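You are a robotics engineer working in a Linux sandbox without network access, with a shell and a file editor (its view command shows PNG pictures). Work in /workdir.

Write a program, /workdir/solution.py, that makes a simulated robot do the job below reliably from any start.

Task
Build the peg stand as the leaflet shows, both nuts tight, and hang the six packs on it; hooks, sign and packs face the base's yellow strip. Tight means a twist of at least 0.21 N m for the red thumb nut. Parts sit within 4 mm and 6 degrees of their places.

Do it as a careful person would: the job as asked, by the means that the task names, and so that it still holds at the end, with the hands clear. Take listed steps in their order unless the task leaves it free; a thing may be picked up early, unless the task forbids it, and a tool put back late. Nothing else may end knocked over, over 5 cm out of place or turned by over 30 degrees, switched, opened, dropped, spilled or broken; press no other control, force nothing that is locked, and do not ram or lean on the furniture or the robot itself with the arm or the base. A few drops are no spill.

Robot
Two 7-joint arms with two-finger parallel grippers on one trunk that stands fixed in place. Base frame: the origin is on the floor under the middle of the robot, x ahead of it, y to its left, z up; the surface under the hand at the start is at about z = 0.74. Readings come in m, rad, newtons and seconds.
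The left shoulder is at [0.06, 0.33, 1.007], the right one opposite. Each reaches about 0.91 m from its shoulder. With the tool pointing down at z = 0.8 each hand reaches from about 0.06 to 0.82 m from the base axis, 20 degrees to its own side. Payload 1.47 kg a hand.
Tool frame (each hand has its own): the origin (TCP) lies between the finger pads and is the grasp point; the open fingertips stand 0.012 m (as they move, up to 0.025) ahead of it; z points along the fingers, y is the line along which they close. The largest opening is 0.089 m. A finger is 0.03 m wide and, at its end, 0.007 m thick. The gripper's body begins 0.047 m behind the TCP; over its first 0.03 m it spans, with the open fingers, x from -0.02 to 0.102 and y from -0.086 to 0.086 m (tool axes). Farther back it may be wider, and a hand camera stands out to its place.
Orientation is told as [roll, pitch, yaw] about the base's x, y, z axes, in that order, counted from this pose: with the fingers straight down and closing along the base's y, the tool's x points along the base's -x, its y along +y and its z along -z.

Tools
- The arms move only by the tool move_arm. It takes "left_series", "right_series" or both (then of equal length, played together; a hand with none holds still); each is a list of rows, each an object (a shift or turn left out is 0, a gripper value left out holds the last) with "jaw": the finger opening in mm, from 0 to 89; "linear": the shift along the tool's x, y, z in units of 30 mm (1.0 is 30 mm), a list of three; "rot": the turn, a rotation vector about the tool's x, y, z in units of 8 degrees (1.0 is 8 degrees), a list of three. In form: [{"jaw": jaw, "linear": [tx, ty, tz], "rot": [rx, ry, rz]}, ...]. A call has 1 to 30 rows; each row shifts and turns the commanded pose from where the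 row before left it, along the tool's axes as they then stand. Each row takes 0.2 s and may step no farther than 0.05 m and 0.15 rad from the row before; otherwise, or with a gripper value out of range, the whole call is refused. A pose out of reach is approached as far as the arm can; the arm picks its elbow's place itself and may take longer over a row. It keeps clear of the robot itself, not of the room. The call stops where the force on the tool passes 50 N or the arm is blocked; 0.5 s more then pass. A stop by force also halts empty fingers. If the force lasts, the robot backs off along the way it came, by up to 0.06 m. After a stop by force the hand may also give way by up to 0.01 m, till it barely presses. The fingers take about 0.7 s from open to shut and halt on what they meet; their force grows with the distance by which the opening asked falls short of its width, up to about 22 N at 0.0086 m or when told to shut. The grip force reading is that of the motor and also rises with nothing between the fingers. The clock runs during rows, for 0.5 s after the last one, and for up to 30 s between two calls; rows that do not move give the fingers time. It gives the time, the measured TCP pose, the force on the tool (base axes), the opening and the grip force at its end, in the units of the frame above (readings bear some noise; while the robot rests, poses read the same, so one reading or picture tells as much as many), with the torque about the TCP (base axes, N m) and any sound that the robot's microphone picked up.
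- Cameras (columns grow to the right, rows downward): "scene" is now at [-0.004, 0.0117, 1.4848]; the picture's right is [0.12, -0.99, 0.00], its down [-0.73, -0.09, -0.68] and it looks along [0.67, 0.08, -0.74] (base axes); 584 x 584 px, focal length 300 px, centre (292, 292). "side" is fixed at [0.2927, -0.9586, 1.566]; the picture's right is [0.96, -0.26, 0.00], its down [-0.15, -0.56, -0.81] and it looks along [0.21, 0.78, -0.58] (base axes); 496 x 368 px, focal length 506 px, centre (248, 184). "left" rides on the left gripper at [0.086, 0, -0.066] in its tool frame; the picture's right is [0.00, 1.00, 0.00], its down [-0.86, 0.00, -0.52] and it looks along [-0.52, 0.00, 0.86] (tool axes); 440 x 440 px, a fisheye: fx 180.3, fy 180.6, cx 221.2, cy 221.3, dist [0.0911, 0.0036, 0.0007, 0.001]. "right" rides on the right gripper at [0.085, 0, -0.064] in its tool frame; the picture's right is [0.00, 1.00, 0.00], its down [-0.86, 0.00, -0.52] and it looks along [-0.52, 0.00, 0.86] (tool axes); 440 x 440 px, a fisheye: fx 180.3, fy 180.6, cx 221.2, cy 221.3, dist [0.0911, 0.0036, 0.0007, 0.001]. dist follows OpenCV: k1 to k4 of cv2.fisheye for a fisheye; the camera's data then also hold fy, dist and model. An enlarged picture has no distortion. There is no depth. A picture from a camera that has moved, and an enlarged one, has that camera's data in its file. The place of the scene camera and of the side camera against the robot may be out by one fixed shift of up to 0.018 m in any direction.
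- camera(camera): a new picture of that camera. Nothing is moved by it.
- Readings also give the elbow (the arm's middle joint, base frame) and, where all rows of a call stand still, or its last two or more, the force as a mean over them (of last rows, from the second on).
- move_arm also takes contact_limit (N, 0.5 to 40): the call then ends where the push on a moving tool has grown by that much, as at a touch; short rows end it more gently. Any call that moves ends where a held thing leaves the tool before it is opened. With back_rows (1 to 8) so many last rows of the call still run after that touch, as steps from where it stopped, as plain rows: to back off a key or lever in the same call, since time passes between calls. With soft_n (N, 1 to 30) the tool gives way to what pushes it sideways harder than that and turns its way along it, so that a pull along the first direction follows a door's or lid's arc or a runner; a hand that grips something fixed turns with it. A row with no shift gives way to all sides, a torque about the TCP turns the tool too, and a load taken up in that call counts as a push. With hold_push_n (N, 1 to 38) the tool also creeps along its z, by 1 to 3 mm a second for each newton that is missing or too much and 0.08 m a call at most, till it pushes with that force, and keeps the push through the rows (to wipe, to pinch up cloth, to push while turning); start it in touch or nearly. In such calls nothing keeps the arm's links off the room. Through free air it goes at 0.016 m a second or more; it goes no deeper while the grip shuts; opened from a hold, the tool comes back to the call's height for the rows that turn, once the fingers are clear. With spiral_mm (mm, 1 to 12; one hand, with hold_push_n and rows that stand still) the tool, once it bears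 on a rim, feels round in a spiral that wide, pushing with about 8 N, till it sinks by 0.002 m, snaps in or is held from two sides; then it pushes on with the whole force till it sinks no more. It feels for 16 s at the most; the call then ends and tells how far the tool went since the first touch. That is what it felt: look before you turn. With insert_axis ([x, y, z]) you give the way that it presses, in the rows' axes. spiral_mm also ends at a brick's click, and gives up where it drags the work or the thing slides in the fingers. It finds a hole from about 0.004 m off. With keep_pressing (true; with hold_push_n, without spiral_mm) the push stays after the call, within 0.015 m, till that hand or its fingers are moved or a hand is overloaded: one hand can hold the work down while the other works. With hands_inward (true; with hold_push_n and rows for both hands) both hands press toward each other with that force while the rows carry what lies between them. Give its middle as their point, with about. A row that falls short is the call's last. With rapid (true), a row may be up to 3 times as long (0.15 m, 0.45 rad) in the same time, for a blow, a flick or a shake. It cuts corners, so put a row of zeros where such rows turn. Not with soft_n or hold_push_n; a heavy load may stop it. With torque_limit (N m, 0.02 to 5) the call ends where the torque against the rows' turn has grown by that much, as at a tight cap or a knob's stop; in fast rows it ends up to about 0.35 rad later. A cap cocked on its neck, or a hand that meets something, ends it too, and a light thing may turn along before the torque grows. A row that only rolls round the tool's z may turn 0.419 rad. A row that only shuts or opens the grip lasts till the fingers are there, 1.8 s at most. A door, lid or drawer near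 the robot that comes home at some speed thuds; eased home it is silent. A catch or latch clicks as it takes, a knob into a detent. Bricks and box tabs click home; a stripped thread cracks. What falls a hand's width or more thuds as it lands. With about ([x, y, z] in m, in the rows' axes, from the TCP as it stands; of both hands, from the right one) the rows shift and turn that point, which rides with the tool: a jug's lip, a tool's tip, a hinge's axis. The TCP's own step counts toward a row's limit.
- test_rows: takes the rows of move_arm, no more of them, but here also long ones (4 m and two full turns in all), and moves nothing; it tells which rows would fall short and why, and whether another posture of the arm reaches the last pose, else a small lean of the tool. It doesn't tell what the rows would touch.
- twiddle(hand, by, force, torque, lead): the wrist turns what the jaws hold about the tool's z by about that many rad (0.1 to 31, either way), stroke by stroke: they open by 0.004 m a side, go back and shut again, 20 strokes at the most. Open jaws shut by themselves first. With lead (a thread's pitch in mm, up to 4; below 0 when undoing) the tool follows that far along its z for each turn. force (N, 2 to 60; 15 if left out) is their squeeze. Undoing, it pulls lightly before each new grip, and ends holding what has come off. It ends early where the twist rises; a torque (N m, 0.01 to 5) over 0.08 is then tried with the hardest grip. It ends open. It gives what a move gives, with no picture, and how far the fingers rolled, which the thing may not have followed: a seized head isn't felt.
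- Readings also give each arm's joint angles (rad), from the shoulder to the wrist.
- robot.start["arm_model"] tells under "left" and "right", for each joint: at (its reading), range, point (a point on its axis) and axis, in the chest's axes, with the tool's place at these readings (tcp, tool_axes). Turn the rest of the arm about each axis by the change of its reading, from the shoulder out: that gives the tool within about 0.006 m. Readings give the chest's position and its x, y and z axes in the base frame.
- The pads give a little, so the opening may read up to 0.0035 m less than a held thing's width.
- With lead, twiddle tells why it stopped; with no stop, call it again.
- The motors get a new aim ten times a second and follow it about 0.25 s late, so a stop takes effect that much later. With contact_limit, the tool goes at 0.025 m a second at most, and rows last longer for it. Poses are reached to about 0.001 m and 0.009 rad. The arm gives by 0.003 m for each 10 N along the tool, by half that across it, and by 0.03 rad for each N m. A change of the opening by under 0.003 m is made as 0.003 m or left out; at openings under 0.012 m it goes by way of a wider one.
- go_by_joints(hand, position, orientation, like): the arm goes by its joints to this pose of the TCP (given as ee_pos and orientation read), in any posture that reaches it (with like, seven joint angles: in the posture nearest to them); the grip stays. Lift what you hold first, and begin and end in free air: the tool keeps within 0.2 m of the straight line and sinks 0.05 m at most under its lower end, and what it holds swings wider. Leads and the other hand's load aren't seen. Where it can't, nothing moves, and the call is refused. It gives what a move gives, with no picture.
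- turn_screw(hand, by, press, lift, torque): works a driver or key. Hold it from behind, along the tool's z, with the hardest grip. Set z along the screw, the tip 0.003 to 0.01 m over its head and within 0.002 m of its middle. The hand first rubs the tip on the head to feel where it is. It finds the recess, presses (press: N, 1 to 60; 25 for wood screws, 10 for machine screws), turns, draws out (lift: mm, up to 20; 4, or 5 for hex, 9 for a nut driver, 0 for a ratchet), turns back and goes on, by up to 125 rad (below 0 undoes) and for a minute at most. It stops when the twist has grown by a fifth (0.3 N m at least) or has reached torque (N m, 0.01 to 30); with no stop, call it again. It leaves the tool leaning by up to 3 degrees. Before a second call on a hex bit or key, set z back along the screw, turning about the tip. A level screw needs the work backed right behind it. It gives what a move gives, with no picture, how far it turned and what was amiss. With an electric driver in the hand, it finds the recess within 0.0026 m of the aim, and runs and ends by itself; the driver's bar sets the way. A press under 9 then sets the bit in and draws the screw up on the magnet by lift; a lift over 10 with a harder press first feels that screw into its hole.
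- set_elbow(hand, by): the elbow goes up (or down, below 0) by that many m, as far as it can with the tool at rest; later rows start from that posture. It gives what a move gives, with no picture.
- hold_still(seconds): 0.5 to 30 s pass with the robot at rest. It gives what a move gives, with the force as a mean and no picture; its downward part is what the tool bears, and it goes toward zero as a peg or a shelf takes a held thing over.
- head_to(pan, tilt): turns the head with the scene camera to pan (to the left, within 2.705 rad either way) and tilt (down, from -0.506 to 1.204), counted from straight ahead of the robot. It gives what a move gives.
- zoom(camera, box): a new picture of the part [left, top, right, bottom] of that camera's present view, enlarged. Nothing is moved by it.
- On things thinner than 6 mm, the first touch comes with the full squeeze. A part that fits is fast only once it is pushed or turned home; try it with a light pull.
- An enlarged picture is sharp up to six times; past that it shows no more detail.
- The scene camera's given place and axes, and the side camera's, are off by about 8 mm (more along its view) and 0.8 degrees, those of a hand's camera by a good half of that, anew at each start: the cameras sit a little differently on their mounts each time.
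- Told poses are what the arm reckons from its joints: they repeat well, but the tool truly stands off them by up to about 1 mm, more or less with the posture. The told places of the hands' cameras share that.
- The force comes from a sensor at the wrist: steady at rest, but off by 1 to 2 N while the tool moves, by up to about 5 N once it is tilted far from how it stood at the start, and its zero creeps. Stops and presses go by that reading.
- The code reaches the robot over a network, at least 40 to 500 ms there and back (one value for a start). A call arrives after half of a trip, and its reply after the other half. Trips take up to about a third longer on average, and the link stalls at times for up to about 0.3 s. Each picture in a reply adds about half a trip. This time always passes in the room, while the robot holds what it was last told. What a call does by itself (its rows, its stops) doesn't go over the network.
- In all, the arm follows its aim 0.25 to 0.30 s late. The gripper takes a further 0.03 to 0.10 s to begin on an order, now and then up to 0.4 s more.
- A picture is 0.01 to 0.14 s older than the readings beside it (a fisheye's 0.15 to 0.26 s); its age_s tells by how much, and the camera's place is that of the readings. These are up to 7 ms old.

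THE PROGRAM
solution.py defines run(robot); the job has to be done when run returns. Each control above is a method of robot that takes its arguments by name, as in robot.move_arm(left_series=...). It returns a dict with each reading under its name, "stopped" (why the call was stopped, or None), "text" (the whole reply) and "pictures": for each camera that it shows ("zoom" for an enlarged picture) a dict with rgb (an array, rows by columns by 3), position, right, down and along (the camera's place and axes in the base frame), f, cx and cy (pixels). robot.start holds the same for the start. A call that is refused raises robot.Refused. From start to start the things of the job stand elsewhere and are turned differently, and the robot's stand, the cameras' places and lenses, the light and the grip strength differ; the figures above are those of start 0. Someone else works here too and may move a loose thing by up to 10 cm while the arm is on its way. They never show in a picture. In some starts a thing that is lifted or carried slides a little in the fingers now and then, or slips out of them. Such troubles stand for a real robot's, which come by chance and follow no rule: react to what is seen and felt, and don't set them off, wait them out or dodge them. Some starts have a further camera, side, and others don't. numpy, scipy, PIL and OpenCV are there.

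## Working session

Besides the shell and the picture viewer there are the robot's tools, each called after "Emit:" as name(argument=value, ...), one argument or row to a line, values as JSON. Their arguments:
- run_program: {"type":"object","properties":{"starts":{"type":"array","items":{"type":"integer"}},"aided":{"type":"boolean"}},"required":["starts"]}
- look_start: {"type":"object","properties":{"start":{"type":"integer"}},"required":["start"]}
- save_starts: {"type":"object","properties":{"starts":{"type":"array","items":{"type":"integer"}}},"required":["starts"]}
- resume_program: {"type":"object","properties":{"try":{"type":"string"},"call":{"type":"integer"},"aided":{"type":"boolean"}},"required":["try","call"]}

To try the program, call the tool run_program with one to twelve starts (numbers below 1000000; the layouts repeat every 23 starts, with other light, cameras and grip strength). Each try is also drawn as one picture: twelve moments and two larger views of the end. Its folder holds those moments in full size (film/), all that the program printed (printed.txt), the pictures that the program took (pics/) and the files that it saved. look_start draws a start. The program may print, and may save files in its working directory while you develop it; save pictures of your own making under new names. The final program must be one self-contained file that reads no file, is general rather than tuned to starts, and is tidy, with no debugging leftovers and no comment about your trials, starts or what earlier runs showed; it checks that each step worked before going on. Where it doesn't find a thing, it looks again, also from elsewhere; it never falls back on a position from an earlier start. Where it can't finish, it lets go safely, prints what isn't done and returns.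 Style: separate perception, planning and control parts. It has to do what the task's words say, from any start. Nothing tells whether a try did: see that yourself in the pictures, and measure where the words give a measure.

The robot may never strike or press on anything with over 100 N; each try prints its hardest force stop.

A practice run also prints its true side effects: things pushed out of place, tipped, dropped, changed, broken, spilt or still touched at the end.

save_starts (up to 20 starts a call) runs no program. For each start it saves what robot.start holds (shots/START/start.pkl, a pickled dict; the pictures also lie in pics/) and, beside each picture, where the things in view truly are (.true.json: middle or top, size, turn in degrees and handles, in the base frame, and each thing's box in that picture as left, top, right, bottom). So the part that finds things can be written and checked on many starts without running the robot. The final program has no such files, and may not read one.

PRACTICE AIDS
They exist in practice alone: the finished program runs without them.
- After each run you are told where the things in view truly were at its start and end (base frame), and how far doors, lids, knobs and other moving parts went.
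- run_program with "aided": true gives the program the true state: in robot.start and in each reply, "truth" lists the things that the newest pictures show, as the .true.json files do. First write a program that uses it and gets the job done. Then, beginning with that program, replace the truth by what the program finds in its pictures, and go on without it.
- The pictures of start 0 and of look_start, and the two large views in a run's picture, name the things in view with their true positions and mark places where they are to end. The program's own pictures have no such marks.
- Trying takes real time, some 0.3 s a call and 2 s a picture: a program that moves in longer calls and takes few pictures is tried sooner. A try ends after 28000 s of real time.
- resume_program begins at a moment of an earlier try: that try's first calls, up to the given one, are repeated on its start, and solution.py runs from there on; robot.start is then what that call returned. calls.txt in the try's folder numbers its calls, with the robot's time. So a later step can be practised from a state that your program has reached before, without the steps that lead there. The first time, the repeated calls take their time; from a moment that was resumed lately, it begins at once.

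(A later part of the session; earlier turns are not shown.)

```bash
cd /workdir && cat src/f_planning.py
```

```text
# ---------------------------------------------------------------------------
# Planning: reach and routes
# ---------------------------------------------------------------------------

WRIST_BACK, WRIST_OFFSET, ARM_LENGTH = 0.247, 0.076, 0.649
TWIST_RANGE = (-15 * DEG, 375 * DEG)
LEAST_REACH, CRUISE_CLEARANCE, HAND_PAD = 0.010, 0.028, 2.0
STANCE_SCALE = np.array([1, 1, 1, 0.16, 0.16, 0.16])


def wrist_from_shoulder(arm, tools):
    return tools[..., :3, 3] - WRIST_BACK * tools[..., :3, 2] - arm.shoulder


def reach_margin(arm, tools):
    """How far each tool pose lies inside the arm's range."""
    wrist = wrist_from_shoulder(arm, tools)
    along = (wrist * tools[..., :3, 2]).sum(-1)
    across = np.sqrt(np.maximum((wrist ** 2).sum(-1) - along ** 2, 0))
    return np.minimum(ARM_LENGTH - np.hypot(across - WRIST_OFFSET, along), wrist[..., 0] - 0.13)


def bearing(arm, tools):
    wrist = wrist_from_shoulder(arm, tools)
    return np.arctan2(wrist[..., 1], wrist[..., 0])


def stance_of(tool):
    """A tool pose as six numbers: its position, the swing of the fingers from straight down, and its yaw."""
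    axis = np.cross(-EZ, tool[:3, 2])
    swing = axis / np.sinc(math.acos(np.clip(-tool[2, 2], -1, 1)) / math.pi)
    return np.r_[tool[:3, 3], swing[:2], yaw_of(turn(-swing) @ tool[:3, :3] @ FINGERS_DOWN)]


def tools_of(stances):
    stances = np.reshape(stances, (-1, 6))
    tools = np.tile(np.eye(4), (len(stances), 1, 1))
    tools[:, :3, 3] = stances[:, :3]
    tools[:, :3, :3] = turn(stances[:, 3:] * (1, 1, 0)) @ turn(stances[:, 3:] * (0, 0, 1)) @ FINGERS_DOWN
    return tools


def present_stance(arm):
    """The arm's stance, with the yaw wound as far as the wrist's last joint is."""
    stance = stance_of(arm.pose)
    expected = bearing(arm, arm.pose) + arm.sign * (arm.joints[6] + 195 * DEG)
    stance[5] = expected + wrap(stance[5] - expected)
    return stance


def within_reach(arm, stance, margin):
    """The stance drawn toward the shoulder until it has this margin."""
    stance = np.array(stance)
    for _ in range(4):
        short = max(0.0, margin - reach_margin(arm, tools_of(stance))[0])
        stance[:2] -= short * unit(stance[:2] - (0.35, 0.7 * arm.shoulder[1]))
    return stance


def outlines(arm, start, end):
    """Rough ways from one stance to another, as lists of stances."""
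    yield [start, end]
    lowest, rng = max(start[2], end[2]), np.random.default_rng(1)
    for height in lowest + np.array([0.0, 0.025, 0.055, 0.09, 0.13, 0.18, 0.24]):
        up, down = (within_reach(arm, np.r_[s[:2], height, s[3:]], 0.015) for s in (start, end))
        yield [start, up, down, end]
        for _ in range(10):
            middle = np.r_[rng.uniform((0.3, -0.2), (0.62, 0.2)) + (0, 0.4 * arm.shoulder[1]), height, 0, 0, 0]
            turn_from, turn_to = (within_reach(arm, np.r_[middle[:3], s[3:]], 0.02) for s in (start, end))
            yield [start, up, turn_from, turn_to, down, end]
            yield [start, up, (turn_from + turn_to) / 2, down, end]


def stance_gap(a, b):
    return np.linalg.norm((np.asarray(a) - b) * STANCE_SCALE, axis=-1)


def stances_along(way):
    return np.vstack([way[0]] + [np.linspace(a, b, 2 + int(stance_gap(a, b) / 0.012))[1:]
                                 for a, b in zip(way, way[1:]) if stance_gap(a, b) > MM])


class Passage:
    """The room that a tool and its load have between two stances."""

    def __init__(self, arm, start, end, obstacles):
        self.arm, self.ends, self.obstacles = arm, np.array([start, end]), obstacles
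        self.end_room = self.room(tools_of(self.ends))[:, None]
        self.least_reach = min(LEAST_REACH, *reach_margin(arm, tools_of(self.ends))) - 2 * MM
        self.random = np.random.default_rng(2)

    def room(self, tools):
        arm = self.arm
        room = separation(tools, hand_shape(round(arm.width), HAND_PAD).solids, self.obstacles, CRUISE_CLEARANCE)
        if arm.held:
            room = np.minimum(room, separation(tools @ arm.offset, arm.held.shape.solids, self.obstacles,
                                               CRUISE_CLEARANCE))
        return room

    def tolls(self, stances):
        """What it costs to pass through each stance: more close to things, endless too close or out of reach."""
        tools, from_ends = tools_of(stances), stance_gap(stances, self.ends[:, None])
        room = self.room(tools)
        needed = np.minimum((self.end_room - 1.5 * MM + 0.1 * from_ends).min(0), 0.008)
        wanted = np.minimum((self.end_room + 0.6 * from_ends).min(0), CRUISE_CLEARANCE)
        allowed = (room >= needed) & (reach_margin(self.arm, tools) >= self.least_reach)
        return np.where(allowed, 6 * np.maximum(wanted - room, 0), np.inf)

    def cost(self, way):
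        return stance_gap(way[:-1], way[1:]).sum() + self.tolls(stances_along(way)).sum()

    def explore(self):
        """A way found by growing random trees from both ends until they meet, or None."""
        trees = [[[end]] for end in self.ends]
        for attempt in range(500):
            share, spread = self.random.uniform(-0.5, 1.5), self.random.choice((0.03, 0.08, 0.15))
            aim = self.ends[0] + np.clip(share, 0, 1) * (self.ends[1] - self.ends[0])
            aim = aim + spread * self.random.normal(size=6) * (1, 1, 1, 2, 2, 4)
            tips = {}
            for side in (attempt % 2, 1 - attempt % 2):
                branch = trees[side][stance_gap([branch[-1] for branch in trees[side]], aim).argmin()]
                stances = stances_along([branch[-1], aim])
                free = np.argmax(np.r_[np.isinf(self.tolls(stances)), True])
                trees[side] += [[*branch, stance] for stance in stances[max(free - 1, 0):0:-4]]
                tips[side] = [*branch, stances[max(free - 1, 0)]]
                aim = tips[side][-1]
            if stance_gap(tips[0][-1], tips[1][-1]) < 2 * MM:
                return self.ease(tips[0] + tips[1][-2::-1])
        return None

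    def ease(self, way):
        """The way made shorter and roomier by leaving out and shifting its corners."""
        for _ in range(150):
            if len(way) > 2:
                k = self.random.integers(1, len(way) - 1)
                shifted = way[k] + 0.012 * self.random.normal(size=6) / STANCE_SCALE
                way[k - 1:k + 2] = min(([way[k - 1], *corner, way[k + 1]] for corner in ([way[k]], [], [shifted])),
                                       key=self.cost)
        return way


def routes(arm, target, obstacles):
    """Ways for the tool to a pose that keep it and its load clear of the obstacles, the best first."""
    start, end = present_stance(arm), stance_of(target)
    queue, passages = [], []
    for winding in range(-2, 3):
        wound = end + (0, 0, 0, 0, 0, 2 * math.pi * winding)
        twist = arm.sign * (wound[5] - bearing(arm, target))
        if TWIST_RANGE[0] < twist < TWIST_RANGE[1]:
            strain = 0.5 * max(0.0, abs(twist - math.pi) - 160 * DEG)
            passages.append(Passage(arm, start, wound, obstacles))
            queue += [(stance_gap(way[:-1], way[1:]).sum() + strain, passages[-1], way)
                      for way in outlines(arm, start, wound)]
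    given = 0
    while queue and given < 8:
        queue.sort(key=lambda entry: -entry[0])
        cost, passage, way = queue.pop()
        if passage is None:
            given += 1
            yield [*tools_of(stances_along(way)), target]
        elif np.isfinite(toll := passage.tolls(stances_along(way)).sum()):
            queue.append((cost + toll, None, way))
    for passage in passages * 2:
        if way := passage.explore():
            yield [*tools_of(stances_along(way)), target]


def parking_twist(arm):
    return np.clip(arm.sign * (present_stance(arm)[5] - bearing(arm, arm.pose)), 60 * DEG, 290 * DEG)


def parking(arm):
    """A pose beside the work area, with the upper arm upright and the wrist wound as it is, but off its stops."""
    outward = arm.sign * 30 * DEG
    return frame(arm.shoulder + (0.47 * math.cos(outward), 0.47 * math.sin(outward), 0.06),
                 turn((outward + arm.sign * parking_twist(arm)) * EZ) @ FINGERS_DOWN)


def plain_posture(arm):
    """Rough joint angles for the parking pose with the elbow right above the line to the wrist."""
    outward = bearing(arm, parking(arm))
    return [-arm.sign * outward, 0.0, 0.0, 1.8, 0.0, 1.4, parking_twist(arm) - math.pi]


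def vantage(arm, point, yaw, height, obstacles):
    """A pose from which the hand's camera looks down at a point, facing along the yaw, or as near as it gets."""
    back = 0.6 * (height + 0.065) - 0.086
    stance = np.r_[point[:2] - back * np.array([math.cos(yaw), math.sin(yaw)]), point[2] + height, 0, 0, yaw]
    stance[0] = max(stance[0], 0.3)
    for _ in range(20):
        tool = tools_of(within_reach(arm, stance, 0.03))[0]
        if Body(hand_shape(89, HAND_PAD), tool).clearance(obstacles, 0.05) > 0.04:
            break
        stance[:3] += (-0.01, 0, 0.012)
    return tool


# ---------------------------------------------------------------------------
# Planning: grips, relays and the place of the base
# ---------------------------------------------------------------------------

HOP_COST, STEEPEST = 2.5, 62 * DEG
HOPELESS = 50.0
Hop = collections.namedtuple('Hop', 'arm grip part source target onto')


def way_out(shape, poses, tools, grip):
    """The shift that takes the open fingers off a thing and clear of it."""
    across, along = tools[..., :3, 1], tools[..., :3, 2]
    away = EZ - across[..., 2:] * across - along
    away /= np.linalg.norm(away, axis=-1, keepdims=True) + 1e-9
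    tips = tools[..., :3, 3] + fingertip(grip.width) * MM * along
    lowest = (tips * away).sum(-1) - 15 * MM * np.abs((tools[..., :3, 0] * away).sum(-1))
    corners = shape.corners() @ poses[..., :3, :3].swapaxes(-1, -2) + poses[..., None, :3, 3]
    return away * ((corners * away[..., None, :]).sum(-1).max(-1) - lowest + 12 * MM)[..., None]


def reach_cost(arm, tools):
    """The cost of working through the tool poses (..., step, 4, 4) with an arm; endless out of reach."""
    margin = reach_margin(arm, tools).min(-1)
    first = tools[..., 0, :, :]
    twist = arm.sign * (np.arctan2(-first[..., 0, 1], first[..., 1, 1]) - bearing(arm, first))
    cost = (1.5 * np.clip(1 - margin / 0.04, 0, 1) + 0.5 * np.clip(1 - np.abs(wrap(twist)) / (45 * DEG), 0, 1)
            + 3 * np.maximum(-arm.sign * first[..., 1, 3] - 0.08, 0))
    for failed in arm.failures:
        cost += 1.5 * (np.abs((first - failed) * (1, 1, 1, 25)).max((-1, -2)) < 0.15)
    return np.where(margin > LEAST_REACH, cost, np.inf)


def grip_options(shape, poses, entry, obstacles, arms=(), bias=0.0):
    """Each grip's cost at each pose, whatever the arm, and the tool poses that it passes through there.

    `entry` is the thing's way in, as shifts in its own axes, or None for straight up and down.
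    """
    poses = np.reshape(poses, (-1, 4, 4))
    ways = [raised(poses, 0.035)] if entry is None else [poses @ step for step in entry[:2]]
    costs = np.full((len(poses), len(shape.grips)), np.inf)
    tools = np.zeros((*costs.shape, 3 + len(ways), 4, 4))
    for g, grip in enumerate(shape.grips):
        at = poses @ grip.pose
        out = way_out(shape, poses, at, grip)
        tools[:, g] = np.stack([at, moved(at, out / 2), moved(at, out)] + [way @ grip.pose for way in ways], 1)
        costs[:, g] = grip.cost + 0.7 * (np.arccos(np.clip(-at[:, 2, 2], -1, 1)) / (45 * DEG)) ** 2
    costs += bias
    costs[-tools[:, :, 0, 2, 2] < math.cos(STEEPEST)] = np.inf
    if arms:
        costs[np.all([np.isinf(reach_cost(arm, tools)) for arm in arms], 0)] = np.inf
    for width, opening in {(grip.width, grip.opening) for grip in shape.grips}:
        alike = np.array([(grip.width, grip.opening) == (width, opening) for grip in shape.grips])
        tightest = np.full(costs.shape, 4 * MM)
        jaws = [(0, width + 5 * (entry is None)), (0, opening), (1, opening), (2, opening)]
        for step, jaw in jaws + [(3 + k, width) for k in range(len(ways))]:
            open_ = np.isfinite(costs) & alike & (tightest > 0.3 * MM)
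            room = separation(tools[open_][:, step], hand_shape(jaw, HAND_PAD).solids, obstacles, 4 * MM)
            tightest[open_] = np.minimum(tightest[open_], room)
        costs += np.where(tightest > 0.3 * MM, 1 - tightest / (4 * MM), np.inf)
    return costs, tools


def grip_costs(arms, shape, poses, entry, obstacles, bias=0.0):
    """The cost of each grip with each arm at each pose, as (pose, arm, grip)."""
    costs, tools = grip_options(shape, poses, entry, obstacles, arms, bias)
    return np.stack([costs + reach_cost(arm, tools) for arm in arms], 1)


def slot_bias(slot):
    """Rules out the grips with which a slot cannot be filled; a pack is led with the camera in front of it."""
    return np.array([0.0 if grip.firm and (slot.shape.kind != 'pack' or grip.pose[1, 0] < 0) else np.inf
                     for grip in slot.shape.grips])


def takings(arms, part, obstacles):
    """The poses in which a part may be gripped and the costs of the grips there.

    A part with rockings may be gripped aslant: it tips over into the line of the closing fingers.
    """
    twins = part.shape.twins(part.pose)
    rockings = part.shape.rockings if lean_of(part.pose) < 8 * DEG else []
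    sources = np.array([*twins, *(part.pose @ rocking for rocking in rockings)])
    costs = grip_costs(arms, part.shape, sources, None, obstacles)
    costs[len(twins):] += [1.2 if grip.cost == 0 else np.inf for grip in part.shape.grips]
    return sources, costs


def finger_room(world, arms, part):
    """Where the fingers will need to be to grip the other things that lie about."""
    fingers = []
    for body in world.others(part):
        if body.slot is None and body.kind in ('bar', 'sign', 'nut'):
            sources, costs = takings(arms, body, world.others(body, part) + [TABLE])
            k, _, g = np.unravel_index(costs.argmin(), costs.shape)
            grip = body.shape.grips[g]
            reach = grip.opening / 2 + 9
            fingers.append(Body(block('fingers', (-12, 12), (-reach, reach), (0, 20)), sources[k] @ grip.pose))
    return fingers


def resting_places(shape, room_map, wishes):
    """Poses in which a part can be set down on the table near the wished points, and the room round each."""
    places, found = grid(*WORK_AREA, 0.005), {}
    places = places[room_map[cells(places)] > 0.012]
    for r, rest in enumerate(shape.rests):
        repeats = shape.folds if abs(rest[2, 2]) > 0.99 else 1
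        for k in range(math.ceil(12 / repeats)):
            turned = spin(EZ, k * 30 * DEG) @ rest
            rim = np.unique(np.round(apply(turned, shape.points)[:, :2] / 0.004), axis=0) * 0.004
            room = np.minimum(room_map[cells(places[:, None, :2] + rim)].min(1), 0.05)
            for wish in wishes:
                best = np.argmax(6 * room - np.linalg.norm(places[:, :2] - wish[:2], axis=1) - (room < 0.006))
                if room[best] >= 0.006:
                    found[r, k, best] = moved(turned, places[best]), room[best]
    return [pose for pose, _ in found.values()], np.array([room for _, room in found.values()])


RELAY_RISK = {'post': 3.0, 'bar': 0.5, 'sign': 0.5, 'hook': 2.0, 'nut': 0.0, 'pack': 0.5}


def hands_clash(shape):
    """For each two grips on a shape, whether two hands in them would come too close."""
    hand, tools = hand_shape(30, 6.0), np.array([grip.pose for grip in shape.grips])
    return np.array([separation(tools, hand.solids, [Body(hand, tool)]) < 0.012 for tool in tools])


class Transfer:
    """The ways to bring a part to its slot: straight there, or by setting it down or handing it over first.

    `costs` tells for each target, arm and grip what is left to pay once the part is held like that.
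    """

    def __init__(self, world, arms, part, slot, goal):
        self.world, self.arms, self.part, self.goal = world, arms, part, goal
        self.obstacles = world.others(part) + [TABLE]
        self.targets = part.shape.twins(goal)
        self.costs = grip_costs(arms, part.shape, self.targets, slot.entry, self.obstacles, slot_bias(slot))
        self.onto = np.array(['slot'] * len(self.targets))

    def add(self, onto, targets, costs):
        self.targets = np.concatenate([self.targets, targets.reshape(-1, 4, 4)])
        self.costs = np.concatenate([self.costs, costs.reshape(-1, *self.costs.shape[1:])])
        self.onto = np.r_[self.onto, [onto] * (len(self.costs) - len(self.onto))]

    def with_relays(self, keep_out=()):
        """Adds places on the table, outside the given bodies, at which the part can be gripped anew."""
        part, shape = self.part, self.part.shape
        room_map = self.world.room_map([*self.world.others(part), *keep_out, *finger_room(self.world, self.arms, part)])
        wishes = [np.array([0.35, 0.0]), (part.position + self.goal[:3, 3]) / 2, part.position]
        spots, room = resting_places(shape, room_map, wishes[:2 if shape.kind == 'nut' else 3])
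        drops = np.array([0, 3, 6] if shape.kind in ('nut', 'hook') else [0]) * MM
        laid = np.array([[shape.twins(raised(spot, drop)) for spot in spots] for drop in drops])
        laid = laid.reshape(len(drops), len(spots), shape.folds, 4, 4)
        costs = grip_costs(self.arms, shape, laid, None, [*self.obstacles, *keep_out[-1:]])
        costs = costs.reshape(*laid.shape[:3], *self.costs.shape[1:])
        risk = np.maximum(1 - room / 0.02, 0) + np.where(laid[0, :, 0, 2, 2] > 0.9, RELAY_RISK[shape.kind], 0.3)
        take_up, set_down = costs[0].min(1), costs + (150 * drops[:, None] + risk)[..., None, None, None]
        onward = np.full(len(spots), HOPELESS)
        for _ in range(4):
            best = np.minimum(self.costs.min(0), (set_down.min((0, 2)) + onward[:, None, None]).min(0, initial=np.inf))
            onward = np.minimum((take_up + best).min((1, 2)) + HOP_COST, HOPELESS)
        self.add('table', laid, set_down + onward[:, None, None, None])
        return self

    def with_hand_overs(self):
        """Adds poses in the air in which the other hand can take a long part over."""
        shape = self.part.shape
        if shape.kind in ('bar', 'sign'):
            poses = np.array([twin for x, yaw, roll in itertools.product((0.38, 0.46), range(0, 360, 30), (-45, 45))
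                              for twin in shape.twins(flat(x, 0, 0.99, yaw * DEG) @ spin(EX, roll * DEG))])
            costs = grip_costs(self.arms, shape, poses, None, self.obstacles)
            lean = (poses[:, None] @ [grip.pose for grip in shape.grips])[..., 1, 2]
            costs += np.stack([np.where(-arm.sign * lean > 0.4, 0, np.inf) for arm in self.arms], 1)
            onward = (costs + self.costs.min(0))[:, ::-1, None] + np.where(hands_clash(shape), np.inf, HOP_COST)
            self.add('air', poses, costs + onward.min(-1))
        return self

    def first_hop(self, sources, take, onto):
        """The whole cost and the first hop, given the costs of taking the part as (source, arm, grip)."""
        give = np.where(np.isin(self.onto, onto)[:, None, None], self.costs, np.inf)
        total = take.min(0) + give.min(0)
        a, g = np.unravel_index(total.argmin(), total.shape)
        source = sources[take[:, a, g].argmin()]
        turning = np.arccos(np.clip((np.einsum('nij,ij->n', self.targets[:, :3, :3], source[:3, :3]) - 1) / 2, -1, 1))
        k = (give[:, a, g] + 0.1 * turning).argmin()
        hop = Hop(self.arms[a], self.part.shape.grips[g], self.part, source, self.targets[k], self.onto[k])
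        return total[a, g], hop

    def from_rest(self, onto=('slot', 'table', 'air')):
        return self.first_hop(*takings(self.arms, self.part, self.obstacles), onto)

    def from_other_hand(self, giver):
        sources, take = takings(self.arms, self.part, [*self.obstacles, Body(hand_shape(30, 6.0), giver.pose)])
        take[:, self.arms.index(giver)] = np.inf
        return self.first_hop(sources, take, ('slot', 'table'))

    def from_own_hand(self, arm):
        take = np.full((1, *self.costs.shape[1:]), np.inf)
        take[0, self.arms.index(arm), [grip is arm.grip for grip in self.part.shape.grips]] = 0
        return self.first_hop([self.part.pose], take, 'table')


def cheapest(plans, limit=HOPELESS):
    cost, plan = min(plans, key=lambda pair: pair[0], default=(np.inf, None))
    return plan if cost < limit else None


def next_transfer(world, arms, part, base_pose=None):
    """The transfer of a part to the next free slot of its kind."""
    slot = next(slot for slot in STEPS if slot.shape is part.shape and not world.mounted(slot))
    return Transfer(world, arms, part, slot, (world.one('base').pose if base_pose is None else base_pose) @ slot.pose)


def plan_reseating(world, arms, part, slot):
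    """A grip on a nut or pack that is on its stud or hook, to bring it home from there; or None."""
    if world.misfit(part, slot)[1] > 40 * DEG:
        return None
    sources, obstacles = part.shape.twins(part.pose), world.others(part)
    costs = grip_costs(arms, part.shape, sources, [UP], obstacles, slot_bias(slot))
    if part.kind == 'pack':
        costs += grip_costs(arms, part.shape, world.goal(slot), [UP], obstacles)
    k, a, g = np.unravel_index(costs.argmin(), costs.shape)
    return cheapest([(costs[k, a, g], Hop(arms[a], part.shape.grips[g], part, sources[k], world.goal(slot), 'seat'))])


def plan_step(world, arms, slot):
    """The next hop toward filling a slot, or None if no loose part can be brought there."""
    transfers = [Transfer(world, arms, part, slot, world.goal(slot)) for part in world.loose(slot.shape)]
    return (cheapest([transfer.from_rest() for transfer in transfers], 2 * HOP_COST)
            or cheapest([transfer.with_relays().with_hand_overs().from_rest() for transfer in transfers]))


def plan_hand_over(world, arms, giver):
    hop = cheapest([next_transfer(world, arms, giver.held).with_relays().from_other_hand(giver)])
    if hop is None:
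        raise Mishap(f'the other hand cannot take the {giver.held.kind}')
    return hop


Nudge = collections.namedtuple('Nudge', 'arm part tool shift')


def touches(part):
    """Poses of the shut hand in which its fingertips rest on top of a part."""
    points = []
    for low, high in part.shape.solids:
        half, longest = (high - low) / 2, np.diag(high - low)[np.argmax(high - low)]
        rise = (half / (np.abs(part.pose[2, :3]) + 1e-9)).min() * EZ
        points += [apply(part.pose, low + half + share * longest) + rise for share in (-0.35, 0, 0.35)]
    swings = [(0, 0)] + [tilt * DEG * turn(k * 45 * DEG * EZ)[:2, 0] for tilt in (22, 44) for k in range(8)]
    tools = tools_of([(0, 0, 0, *swing, yaw * DEG) for swing in swings for yaw in range(0, 360, 45)])
    tip = np.array([(x, y, fingertip(0)) for x in (-15, 15) for y in (-7, 7)]) * MM @ tools[:, :3, :3].swapaxes(1, 2)
    lowest = tip[..., 2:] < tip[..., 2:].min(1, keepdims=True) + MM
    tools = np.concatenate([moved(tools, point - (tip * lowest).sum(1) / lowest.sum(1)) for point in points])
    return tools[separation(raised(tools, 1.5 * MM), hand_shape(0).solids, [part]) > 0]


def plan_nudge(world, arms, part):
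    """How to draw a part that cannot be gripped where it lies into the open, by a fingertip on its top; or None."""
    others, hand = world.others(part) + [TABLE], hand_shape(0, HAND_PAD).solids
    if takings(arms, part, others)[1].min() < 2:
        return None
    shifts = np.array([length * turn(k * 30 * DEG * EZ)[:, 0] for length in (0.025, 0.05, 0.08) for k in range(12)])
    poses = np.array([[moved(part.pose, share * shift) for share in (0.15, 0.3, 0.5, 0.75, 1)] for shift in shifts])
    room = separation(poses, part.shape.solids, others[:-1], 0.03).reshape(len(shifts), -1)
    take = grip_costs(arms, part.shape, [part.shape.twins(pose) for pose in poses[:, -1]], None, others)
    costs = np.minimum(take.reshape(len(shifts), -1).min(1), 8) - 60 * room[:, -1] + 15 * np.linalg.norm(shifts, axis=1)
    costs += 400 * np.maximum(min(part.clearance(others[:-1]), 0) - room.min(1), 0)
    costs[world.room_map([])[cells(poses[:, -1, :3, 3])] < 0.02] += 3
    tools = touches(part)
    for way in (0.0, -0.02, -0.04):
        tools = tools[separation(tools @ frame(way * EZ), hand, others) > MM]
    aside = np.linalg.norm((tools[:, :3, 3] + fingertip(0) * MM * tools[:, :3, 2] - part.middle)[:, :2], axis=1)
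    plans = []
    for k in np.argsort(costs)[:12] if len(tools) else ():
        ways = np.stack([moved(tools, share * shifts[k]) for share in (0, 0.25, 0.5, 0.75, 1)], 1)
        free = separation(ways, hand, others).reshape(len(tools), -1).min(1) > MM
        for arm in arms:
            cost = np.where(free, reach_cost(arm, ways) + 2 * (1 + tools[:, 2, 2]) + 15 * aside, np.inf)
            plans.append((costs[k] + cost.min(), Nudge(arm, part, tools[cost.argmin()], shifts[k])))
    return cheapest(plans)


def plan_clearing(world, arms, parts, sweep):
    """A hop that takes one of the parts out of the way of the base's sweep, or None."""
    return cheapest([next_transfer(world, arms, part, sweep[-1].pose).with_relays(sweep).from_rest('table')
                     for part in parts])


def build_costs(world, arms, shifts):
    """What it would cost to do all steps with the base moved by each of the shifts."""
    base, total = world.one('base'), np.zeros(len(shifts))
    stand, supply = [base, TABLE], {}
    for slot in STEPS[1:]:
        shape, goal = slot.shape, base.pose @ slot.pose
        if shape not in supply:
            supply[shape] = [takings(arms, part, world.others(part) + [TABLE])[1].min(0) for part in world.loose(shape)]
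        costs, tools = grip_options(shape, shape.twins(goal)[::max(1, shape.folds // 4)], slot.entry, stand,
                                    bias=slot_bias(slot))
        usable = np.nonzero(np.isfinite(costs))
        tools = shifts[:, None, None] @ tools[usable]
        give = np.stack([costs[usable] + reach_cost(arm, tools) for arm in arms], 1)
        cost = give.min((1, 2), initial=np.inf) + HOP_COST + RELAY_RISK[shape.kind]
        for take in sorted(supply[shape], key=lambda costs: -costs.min())[:1]:
            if np.isfinite(take.min()):
                cost = np.minimum(cost, (give + take[:, usable[1]] - take.min()).min((1, 2), initial=np.inf))
        total += np.minimum(cost, 100)
        stand.append(Body(shape, goal))
    return total


Drag = collections.namedtuple('Drag', 'target grips clearing')


def plan_drag(world, arms):
    """Where to pull the base with both hands so that all steps are in easy reach; None if it may stay."""
    base = world.one('base')
    steps = np.array(list(itertools.product(np.arange(-0.24, 0.001, 0.015), np.arange(-0.09, 0.1, 0.03),
                                            np.arange(-45, 46, 15) * DEG)))
    targets = np.array([flat(*(base.position + (x, y, 0)), yaw_of(base.pose) + yaw) for x, y, yaw in steps])
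    sweeps = np.array([[blend(base.pose, target, share) for share in (0.2, 0.4, 0.6, 0.8, 1)] for target in targets])

    def swept_room(bodies):
        return separation(sweeps, base.shape.solids, bodies, 0.02).reshape(len(targets), -1).min(1)

    fixtures = [body for body in world.bodies if body.kind in FIXTURES]
    movable = world.others(base, *fixtures)
    free = swept_room(fixtures) > min(0.012, base.clearance(fixtures) - MM)
    room_map = world.room_map([])
    free &= np.array([room_map[cells(apply(target, base.shape.points[::4]))].min() > 0.012 for target in targets])
    blocked = np.array([swept_room([body]) < min(0.015, base.clearance([body]) - MM) for body in movable])
    effort = 2.5 + 8 * np.hypot(steps[:, 0], steps[:, 1]) + 1.5 * np.abs(steps[:, 2]) + 3.0 * blocked.sum(0)
    choices = np.flatnonzero(free)
    costs = build_costs(world, arms, np.concatenate([targets[choices] @ inverse(base.pose), [UP]]))
    obstacles = world.others(base) + [TABLE]
    start = grip_costs(arms, base.shape, base.pose, None, obstacles)[0]
    for k in np.argsort(costs[:-1] + effort[choices])[:40]:
        choice = choices[k]
        if costs[k] + effort[choice] >= costs[-1]:
            break
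        blockers = [body for body, row in zip(movable, blocked) if row[choice]]
        sweep = [base.at(pose) for pose in sweeps[choice]]
        holds = start + grip_costs(arms, base.shape, targets[choice], None, world.others(base, *blockers) + [TABLE])[0]
        pairs = [(holds[0, i] + holds[1, j], i, j)
                 for i, j in itertools.product(*map(np.flatnonzero, np.isfinite(holds)))
                 if hands_apart([base.shape.grips[i], base.shape.grips[j]], (base.pose, targets[choice]))]
        clearing = plan_clearing(world, arms, blockers, sweep) if pairs and blockers else None
        if pairs and (clearing or not blockers):
            return Drag(targets[choice], [base.shape.grips[i] for i in min(pairs)[1:]], clearing)
    return None


def hands_apart(grips, poses):
    """Whether two hands on the base keep clear of each other, with the arms uncrossed."""
    shape = hand_shape(grips[0].opening, 8.0)
    for pose in poses:
        left, right = (pose @ grip.pose for grip in grips)
        if left[1, 3] < right[1, 3] - 0.06 or Body(shape, left).clearance([Body(shape, right)]) < 0.02:
            return False
    return True
```

```bash
cd /workdir && cat src/h_job.py
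```

```text
# ---------------------------------------------------------------------------
# Control: handling of the parts
# ---------------------------------------------------------------------------

NUT_TORQUE, THREAD_PITCH, THREAD_LENGTH = 0.3, 1.0, 6 * MM
LIFT = 0.035
PROBES = [np.zeros(3)] + [2.2 * MM * turn(k * 60 * DEG * EZ)[:, 0] for k in (0, 3, 1, 4, 2, 5)]


class Handler:
    """Carries out the planned moves and checks each of them."""

    def __init__(self, rig, world, observer):
        self.rig, self.world, self.observer = rig, world, observer

    def obstacles(self, arm):
        return self.world.others(arm.held) + [TABLE] + [other.hand for other in self.rig.arms if other is not arm]

    def travel(self, arm, target, unseen=()):
        """Takes the tool through free air to a pose."""
        if np.all(np.array(gap(arm.pose, target)) < (MM, DEG)):
            return
        for way in itertools.islice(routes(arm, target, [*self.obstacles(arm), *unseen]), 12):
            if arm.can_follow(way):
                stop = arm.move(*way[1:], step=CARRY_STEP if arm.held else FREE_STEP)
                self.check(arm, stop)
                if np.any(np.array(gap(arm.pose, target)) > (0.01, 4 * DEG)):
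                    raise Mishap(f'the {arm.name} hand fell short')
                return
        raise Mishap(f'there is no way for the {arm.name} hand')

    def check(self, arm, stop):
        """Raises a mishap if a move ended early or the held thing no longer sits as it was gripped."""
        if arm.held and not arm.grips_well():
            raise Mishap(f'the {arm.held.kind} slipped')
        if stop:
            raise Mishap(f'the {arm.name} hand was stopped')

    def rise(self, arm, height):
        """Lifts the hand by a step, drawing it in as far as its reach asks."""
        return arm.move(tools_of(within_reach(arm, stance_of(raised(arm.pose, height)), 0.005))[0], contact_limit=8)

    def park(self):
        """Takes both hands out of the head's view, and undoes the drift of the elbows."""
        for arm in sorted(self.rig.arms, key=lambda arm: -arm.pose[2, 3]):
            try:
                if np.linalg.norm(arm.pose[:3, 3] - parking(arm)[:3, 3]) > 0.02:
                    self.travel(arm, parking(arm))
            except Mishap:
                for _ in range(math.ceil((1.06 - arm.pose[2, 3]) / 0.04)):
                    self.rise(arm, 0.04)
            if arm.pose[2, 3] > 1.03 and (abs(arm.joints[2]) > 0.45 or gap(arm.pose, parking(arm))[0] > 0.02):
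                arm.swing_to(parking(arm), plain_posture(arm))

    def nearest_arm(self, point):
        """The arm on the point's side; the other one is taken out of its way."""
        arm, other = self.rig.arms[::1 if point[1] > 0 else -1]
        if gap(other.pose, parking(other))[0] > 0.02:
            self.park()
        return arm

    def look_round(self, point, shape):
        """Views from several sides of a point at which a thing of this shape may lie or stand."""
        arm, size, tall = self.nearest_arm(point), shape.radius / MM, np.ptp(shape.corners()[:, 2])
        aside, sight = (-size, size), self.observer.table.pose[:3, 3] - point
        unseen = [Body(block('unseen', aside, aside, (0, max(tall / MM, min(1.3 * size, 90)))), frame(point))]
        aim, margin = point + 0.35 * tall * sight / sight[2], shape.radius + 0.03 + 0.2 * tall
        views, height = [self.observer.scene_view(aim, margin)], 0.09 + 0.7 * shape.radius
        for yaw in np.array([90, 0, 270]) * DEG:
            with contextlib.suppress(Mishap):
                self.travel(arm, vantage(arm, aim, arm.sign * yaw, height, self.world.bodies + unseen), unseen)
                views.append(self.observer.hand_view(arm, aim, margin))
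        return [view for view in views if view]

    def grasp(self, hop):
        """Looks at a part from close by and grips it. Gives False if it lies so that a new plan is needed."""
        arm, grip, part = hop.arm, hop.grip, hop.part
        arm.set_jaw(grip.opening)
        tool = hop.source @ grip.pose
        self.travel(arm, moved(tool, way_out(part.shape, hop.source, tool, grip)))
        relation = inverse(part.pose) @ hop.source
        self.observer.inspect(arm, part)
        source = nearest_spin(part.pose, hop.source) if part.kind == 'nut' else part.pose @ relation
        tool = source @ grip.pose
        others = self.world.others(part) + [TABLE]
        if gap(source, hop.source)[1] > 10 * DEG or Body(hand_shape(grip.opening), tool).clearance(others) < -MM:
            return False
        self.travel(arm, moved(tool, way_out(part.shape, source, tool, grip)))
        self.check(arm, arm.move(tool, contact_limit=6) or arm.settle(tool, contact_limit=6))
        arm.set_jaw(grip.squeeze)
        arm.take(part, grip)
        if not arm.grips_well():
            self.withdraw(arm)
            raise Mishap(f'the fingers did not close on the {part.kind} as they should')
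        return True

    def lift(self, arm):
        self.check(arm, arm.move(raised(arm.pose, LIFT), step=0.009))

    def withdraw(self, arm):
        """Opens the fingers and takes them off the thing."""
        part, grip = arm.held, arm.grip
        arm.let_go()
        self.check(arm, arm.move(moved(arm.pose, way_out(part.shape, part.pose, arm.pose, grip)), step=0.01))

    def carry(self, arm, pose):
        self.travel(arm, arm.tool_for(pose))

    def lower(self, arm, pose, beyond):
        """Lowers the held thing to a pose, the last bit slowly, and on by up to `beyond` until it touches."""
        force = 3 if arm.held.kind in ('bar', 'sign', 'pack') else 4
        near = arm.tool_for(raised(pose, 3 * MM))
        if not (arm.pose[2, 3] > near[2, 3] + MM and arm.move(near, contact_limit=force)):
            arm.move(arm.tool_for(raised(pose, -beyond)), step=CREEP_STEP, contact_limit=force)

    def set_down(self, arm, target):
        """Sets the held thing down on the table. A nut or hook may tip or roll, so it is measured anew."""
        part = arm.held
        self.carry(arm, raised(target, LIFT))
        self.lower(arm, target, 2 * MM)
        self.withdraw(arm)
        if part.kind in ('nut', 'hook') or gap(part.pose, target)[0] > 4 * MM:
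            self.world.forget(part)

    def mount(self, arm, slot, target):
        """Brings the held part into its slot."""
        twin = inverse(self.world.goal(slot)) @ target
        if arm.held.kind == 'pack':
            self.carry(arm, target @ slot.entry[0])
            self.hang(arm, slot)
        else:
            self.carry(arm, raised(target @ slot.entry[0], 0.012))
            self.insert(arm, slot, twin)
        self.finish(arm, slot)

    def finish(self, arm, slot):
        """Takes a part that has found its seat the rest of the way, lets it go and measures how it sits."""
        part = arm.held
        self.world.seatings[slot] += 1
        if part.kind == 'nut':
            self.tighten(arm, slot)
        elif part.kind == 'pack':
            goal = self.world.goal(slot)
            arm.settle(arm.tool_for(goal @ slot.entry[-1]), contact_limit=3)
            self.lower(arm, goal, 1.5 * MM)
        self.withdraw(arm)
        seen, merit = self.observer.seen_in(arm, part, slot)
        if merit < 0.9 * FOUND:
            raise Mishap(f'the {slot.name} is not to be seen in its place')
        part.pose = seen.pose
        if self.world.sits(part, slot):
            self.world.install(part, slot)

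    def insert(self, arm, slot, twin):
        """Lowers the held part into or onto its seat; where it does not go in, it is tried all round."""
        for attempt, asides in enumerate((PROBES[:1], PROBES)):
            above = raised(self.world.goal(slot) @ slot.entry[0] @ twin, 0.012 * attempt)
            self.check(arm, arm.move(arm.tool_for(above), contact_limit=4))
            goal = self.observer.align(arm, slot) @ twin
            if any(self.probe(arm, slot, moved(goal, aside), feel=not attempt) for aside in asides):
                return
        raise Mishap(f'the {slot.name} does not go in')

    def probe(self, arm, slot, goal, feel):
        """Lowers the held part at one place, and feels round there if asked to. Gives whether it went in."""
        part, slack = arm.held, slot.mouth / (2 if arm.held.kind == 'hook' else 4)
        seated = raised(goal, THREAD_LENGTH if part.kind == 'nut' else 0.0)
        self.check(arm, arm.settle(arm.tool_for(raised(goal, slot.mouth + 3 * MM)), contact_limit=4))
        self.lower(arm, seated, slack)
        if seated[2, 3] + 4 * MM < part.position[2] < goal[2, 3] + slot.mouth - 6 * MM:
            arm.move(raised(arm.pose, seated[2, 3] - part.position[2] - 2 * MM), step=CREEP_STEP, contact_limit=8)
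        if feel and part.position[2] > seated[2, 3] + slack and arm.grips_well():
            arm.feel_in(10, 4)
        self.check(arm, '')
        if part.position[2] < seated[2, 3] + slack:
            return True
        self.check(arm, arm.move(arm.tool_for(raised(goal, slot.mouth + 5 * MM))))
        return False

    def tighten(self, arm, slot):
        """Spins the held nut down its stud until the twist is reached."""
        for _ in range(6):
            stop = self.rig.call('twiddle', hand=arm.name, by=25, lead=THREAD_PITCH, torque=NUT_TORQUE, force=15)
            if stop:
                break
        if 'rose to the torque' not in stop:
            self.withdraw(arm)
            raise Mishap(f'the {slot.name} did not run down tight')

    def hang(self, arm, slot):
        """Threads the held pack onto its hook."""
        for _ in range(3):
            goal = self.observer.align(arm, slot)
            look, *way = [arm.tool_for(goal @ step) for step in slot.entry]
            self.check(arm, arm.move(way[0], step=0.008) or arm.settle(way[0]))
            stop = arm.move(*way[1:3], step=CREEP_STEP, contact_limit=3) or arm.move(way[-1], contact_limit=3)
            self.check(arm, '')
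            if not stop:
                return
            back = arm.pose[:3, 3] @ goal[:3, 1] - MM
            self.check(arm, arm.move(*[pose for pose in way[::-1] if pose[:3, 3] @ goal[:3, 1] < back], look))
        raise Mishap(f'the {slot.name} does not go onto its hook')

    def nudge(self, plan):
        """Draws a part aside with the shut fingertips on its top."""
        arm, back = plan.arm, frame(-0.04 * EZ)
        arm.set_jaw(0)
        self.travel(arm, plan.tool @ back)
        if not arm.move(raised(plan.tool, 4 * MM), contact_limit=4):
            arm.move(raised(plan.tool, -6 * MM), step=CREEP_STEP, contact_limit=4)
        arm.move(moved(arm.pose, plan.shift), contact_limit=15)
        arm.move(arm.pose @ back, step=0.01)
        plan.part.strayed = True
        self.world.forget(plan.part)

    def drag_base(self, drag):
        """Pulls the base over the table by its two sockets."""
        base, arms = self.world.one('base'), self.rig.arms
        for arm, grip in zip(arms, drag.grips):
            arm.set_jaw(grip.opening)
            tool = base.pose @ grip.pose
            self.travel(arm, moved(tool, way_out(base.shape, base.pose, tool, grip)))
            self.observer.inspect(arm, base)
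        for arm, grip in zip(arms, drag.grips):
            self.check(arm, arm.move(base.pose @ grip.pose, contact_limit=6))
        self.rig.play({arm: [{'jaw': 0.0}] for arm in arms})
        distance, angle = gap(base.pose, drag.target)
        shares = np.linspace(0, 1, 2 + int((distance + 0.15 * angle) / 0.006))
        holds = [inverse(base.pose) @ arm.pose for arm in arms]
        if all(abs(arm.width - grip.width) < 1.5 for arm, grip in zip(arms, drag.grips)):
            ways = [[blend(base.pose, drag.target, share) @ hold for share in shares] for hold in holds]
            self.rig.play({arm: [row_between(a, b) for a, b in zip(way, way[1:])] for arm, way in zip(arms, ways)})
        self.world.put_base(blend(*(arm.pose @ inverse(hold) for arm, hold in zip(arms, holds)), 0.5))
        self.world.put_base(flat(*base.position[:2], TABLE_Z, yaw_of(base.pose)))
        self.rig.play({arm: [{'jaw': grip.opening}] for arm, grip in zip(arms, drag.grips)})
        self.rig.play({arm: [row_between(arm.pose, raised(arm.pose, 0.01))] * 6 for arm in arms})

    def put_away(self, arm):
        """Sets the held thing down at a free place or, failing that, right below the hand."""
        part = arm.held
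        with contextlib.suppress(Mishap):
            self.rise(arm, LIFT)
            hop = cheapest([next_transfer(self.world, self.rig.arms, part).with_relays().from_own_hand(arm)], np.inf)
            if hop:
                arm.grip = arm.grip._replace(width=arm.width)
                self.set_down(arm, hop.target)
        if arm.held and arm.grips_anything():
            floor = self.world.on_floor([part.middle])[0, 2]
            arm.move(raised(arm.pose, floor - part.corners[:, 2].min() - 2 * MM), contact_limit=3)

    def make_safe(self):
        """Frees the hands after a mishap and lifts them clear."""
        for arm in self.rig.arms:
            if part := arm.held:
                if arm.grips_anything():
                    self.put_away(arm)
                if arm.held:
                    part.strayed = not arm.grips_anything()
                    arm.let_go()
                    part.pose = self.world.landing(part)
                self.world.forget(part)
            for _ in range(5):
                if arm.hand.clearance(self.world.bodies + [TABLE]) < 0.012 or arm.pose[2, 3] < 0.84:
                    self.rise(arm, 0.03)


def nearest_spin(pose, like):
    """The pose of a round thing, spun about its axis so that it is turned most like the given one."""
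    between = pose[:3, :3].T @ like[:3, :3]
    return pose @ spin(EZ, math.atan2(between[1, 0] - between[0, 1], between[0, 0] + between[1, 1]))


# ---------------------------------------------------------------------------
# The job
# ---------------------------------------------------------------------------

HEAD_TILTS = (0.88, 0.8, 0.95)
LOOKOUTS = [np.array([x, y, TABLE_Z]) for x in (0.48, 0.72) for y in (-0.42, -0.14, 0.14, 0.42)]
TRIES_PER_STEP = 14


class Job:
    def __init__(self, robot):
        self.rig, self.world = Rig(robot), World()
        self.observer = Observer(self.rig, self.world)
        self.handler = Handler(self.rig, self.world, self.observer)
        self.given_up = set()

    def undone(self):
        return [slot for slot in STEPS[1:] if not self.world.mounted(slot)]

    def prepare(self, head_tilt):
        """Clears the view, finds the things and calibrates the cameras on the base. Gives whether that worked."""
        self.rig.call('head_to', pan=0.0, tilt=head_tilt)
        self.handler.park()
        self.observer.first_survey()
        base, views = self.world.one('base'), []
        for arm in self.rig.arms if base else ():
            for yaw in np.array([15, 110, 250]) * DEG:
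                with contextlib.suppress(Mishap):
                    self.handler.travel(arm, vantage(arm, base.position, arm.sign * yaw, 0.2, self.world.bodies))
                    views.append(self.observer.hand_view(arm, base.corners, 0.05))
            self.handler.park()
        return base is not None and self.observer.calibrate([view for view in views if view])

    def clues(self, shape):
        """Places at which a missing part may be: first as seen by the head, then by the hands all over the table."""
        yield from self.observer.head_clues(shape)
        near = self.world.last_seen.get(shape) or self.world.one('board') or self.world.one('base')
        for point in sorted(LOOKOUTS, key=lambda point: np.linalg.norm(point - near.position)):
            with contextlib.suppress(Mishap):
                arm = self.handler.nearest_arm(point)
                self.handler.travel(arm, vantage(arm, point, arm.sign * 30 * DEG, 0.22, self.world.bodies))
                yield from self.observer.hand_clues(arm, shape, point)

    def hunt(self, shape):
        """Finds one missing part of a shape, wherever and however it lies. Gives whether it did."""
        studied = []
        for point in self.clues(shape):
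            if all(np.linalg.norm(point - other) > 0.3 * shape.radius for other in studied):
                studied.append(point)
                views = self.handler.look_round(point, shape)
                if views and self.observer.study(shape, point, views):
                    return True
        return False

    def find_missing(self, slot):
        """Hunts for all missing parts; for one that a hunt has missed, again only once it is needed."""
        for shape in PARTS:
            needed = shape is slot.shape and not self.world.loose(shape)
            if self.world.lacks(shape) > 0 and (needed or shape not in self.given_up):
                if not all(self.hunt(shape) for _ in range(self.world.lacks(shape))):
                    self.given_up.add(shape)
                self.handler.park()

    def shift(self, hop, slot):
        """Carries out a hop. What fails in it is avoided next time, and the part is measured anew."""
        handler, arm, part, pose = self.handler, hop.arm, hop.part, hop.source
        giver = next((other for other in self.rig.arms if other.held is part), None)
        try:
            if not handler.grasp(hop):
                if giver:
                    raise Mishap(f'the {part.kind} cannot be handed over')
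                return
            if giver:
                handler.withdraw(giver)
                handler.travel(giver, parking(giver))
            elif hop.onto != 'seat':
                handler.lift(arm)
            pose = hop.target
            if hop.onto == 'seat':
                handler.finish(arm, slot)
            elif hop.onto == 'slot':
                handler.mount(arm, slot, hop.target)
            elif hop.onto == 'table':
                handler.set_down(arm, hop.target)
            else:
                handler.carry(arm, hop.target)
                self.shift(plan_hand_over(self.world, self.rig.arms, arm), slot)
        except Mishap:
            if not arm.held or arm.grips_well():
                arm.failures.append(pose @ hop.grip.pose)
            if not any(other.held is part for other in self.rig.arms):
                self.world.forget(part)
            raise

    def advance(self, slot):
        """Does the next thing toward filling a slot."""
        world, arms = self.world, self.rig.arms
        for part in world.loose(slot.shape):
            if part.kind != 'nut' and world.sits(part, slot):
                return world.install(part, slot)
        if part := world.perched(slot):
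            return self.reseat(part, slot)
        if slot is STEPS[1]:
            self.observer.map_clutter()
            if drag := plan_drag(world, arms):
                return self.shift(drag.clearing, slot) if drag.clearing else self.handler.drag_base(drag)
        if hop := plan_step(world, arms, slot):
            return self.shift(hop, slot)
        for part in world.loose(slot.shape):
            if nudge := plan_nudge(world, arms, part):
                nudge.arm.failures.append(nudge.tool)
                return self.handler.nudge(nudge)
        for part in world.loose(slot.shape):
            world.forget(part)
        world.put_frame(world.one('base').pose)
        raise Mishap(f'no part for the {slot.name} is found within reach')

    def reseat(self, part, slot):
        """Brings home a nut or pack that is on its stud or hook already; it is never pulled off."""
        if hop := plan_reseating(self.world, self.rig.arms, part, slot):
            self.shift(hop, slot)
        elif part.kind == 'pack':
            print(f'{slot.name}: it hangs a little off its place, where the fingers have no room')
            part.slot = slot
        else:
            self.world.forget(part)

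    def fill(self, slot):
        """Works on a slot until its part sits in it."""
        for _ in range(TRIES_PER_STEP):
            try:
                self.find_missing(slot)
                self.advance(slot)
            except Exception as mishap:
                print(f'{slot.name}: {mishap}')
                self.handler.make_safe()
            self.handler.park()
            self.observer.survey()
            if self.world.mounted(slot):
                return
        raise Mishap(f'the {slot.name} could not be fitted')

    def review(self, slot):
        """Looks once more at a pack, and mends it if a later step has clearly disturbed it."""
        world, part = self.world, self.world.mounted(slot)
        arm, aim = self.handler.nearest_arm(part.position), apply(world.mounted(slot.host).pose, (0, -0.04, -0.04))
        for aside in np.array([0, 35, -35]) * DEG:
            with contextlib.suppress(Mishap):
                yaw = yaw_of(world.goal(slot)) + 90 * DEG + aside
                self.handler.travel(arm, vantage(arm, aim, yaw, 0.12, world.bodies))
            seen, merit = self.observer.seen_in(arm, part, slot)
            if merit > 0.7 * FOUND and world.sits(seen, slot, 1.8):
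                return
        part.pose, part.slot = seen.pose, None
        if merit < 0.7 * FOUND:
            world.forget(part)
        self.handler.park()
        self.fill(slot)

    def run(self):
        if not any(self.prepare(tilt) for tilt in HEAD_TILTS):
            raise Mishap('the base is not to be found')
        for slot in STEPS[1:]:
            self.fill(slot)
        for slot in sorted((slot for slot in STEPS if slot.shape.kind == 'pack'), key=lambda slot: slot.pose[0, 3]):
            self.review(slot)
        self.handler.park()


def run(robot):
    job = Job(robot)
    try:
        job.run()
    except Exception as reason:
        print(f'Stopped: {reason}')
        job.handler.make_safe()
        job.handler.park()
    undone = job.undone()
    print('Not done: ' + ', '.join(slot.name for slot in undone) if undone else 'The peg stand is built and stocked.')
```

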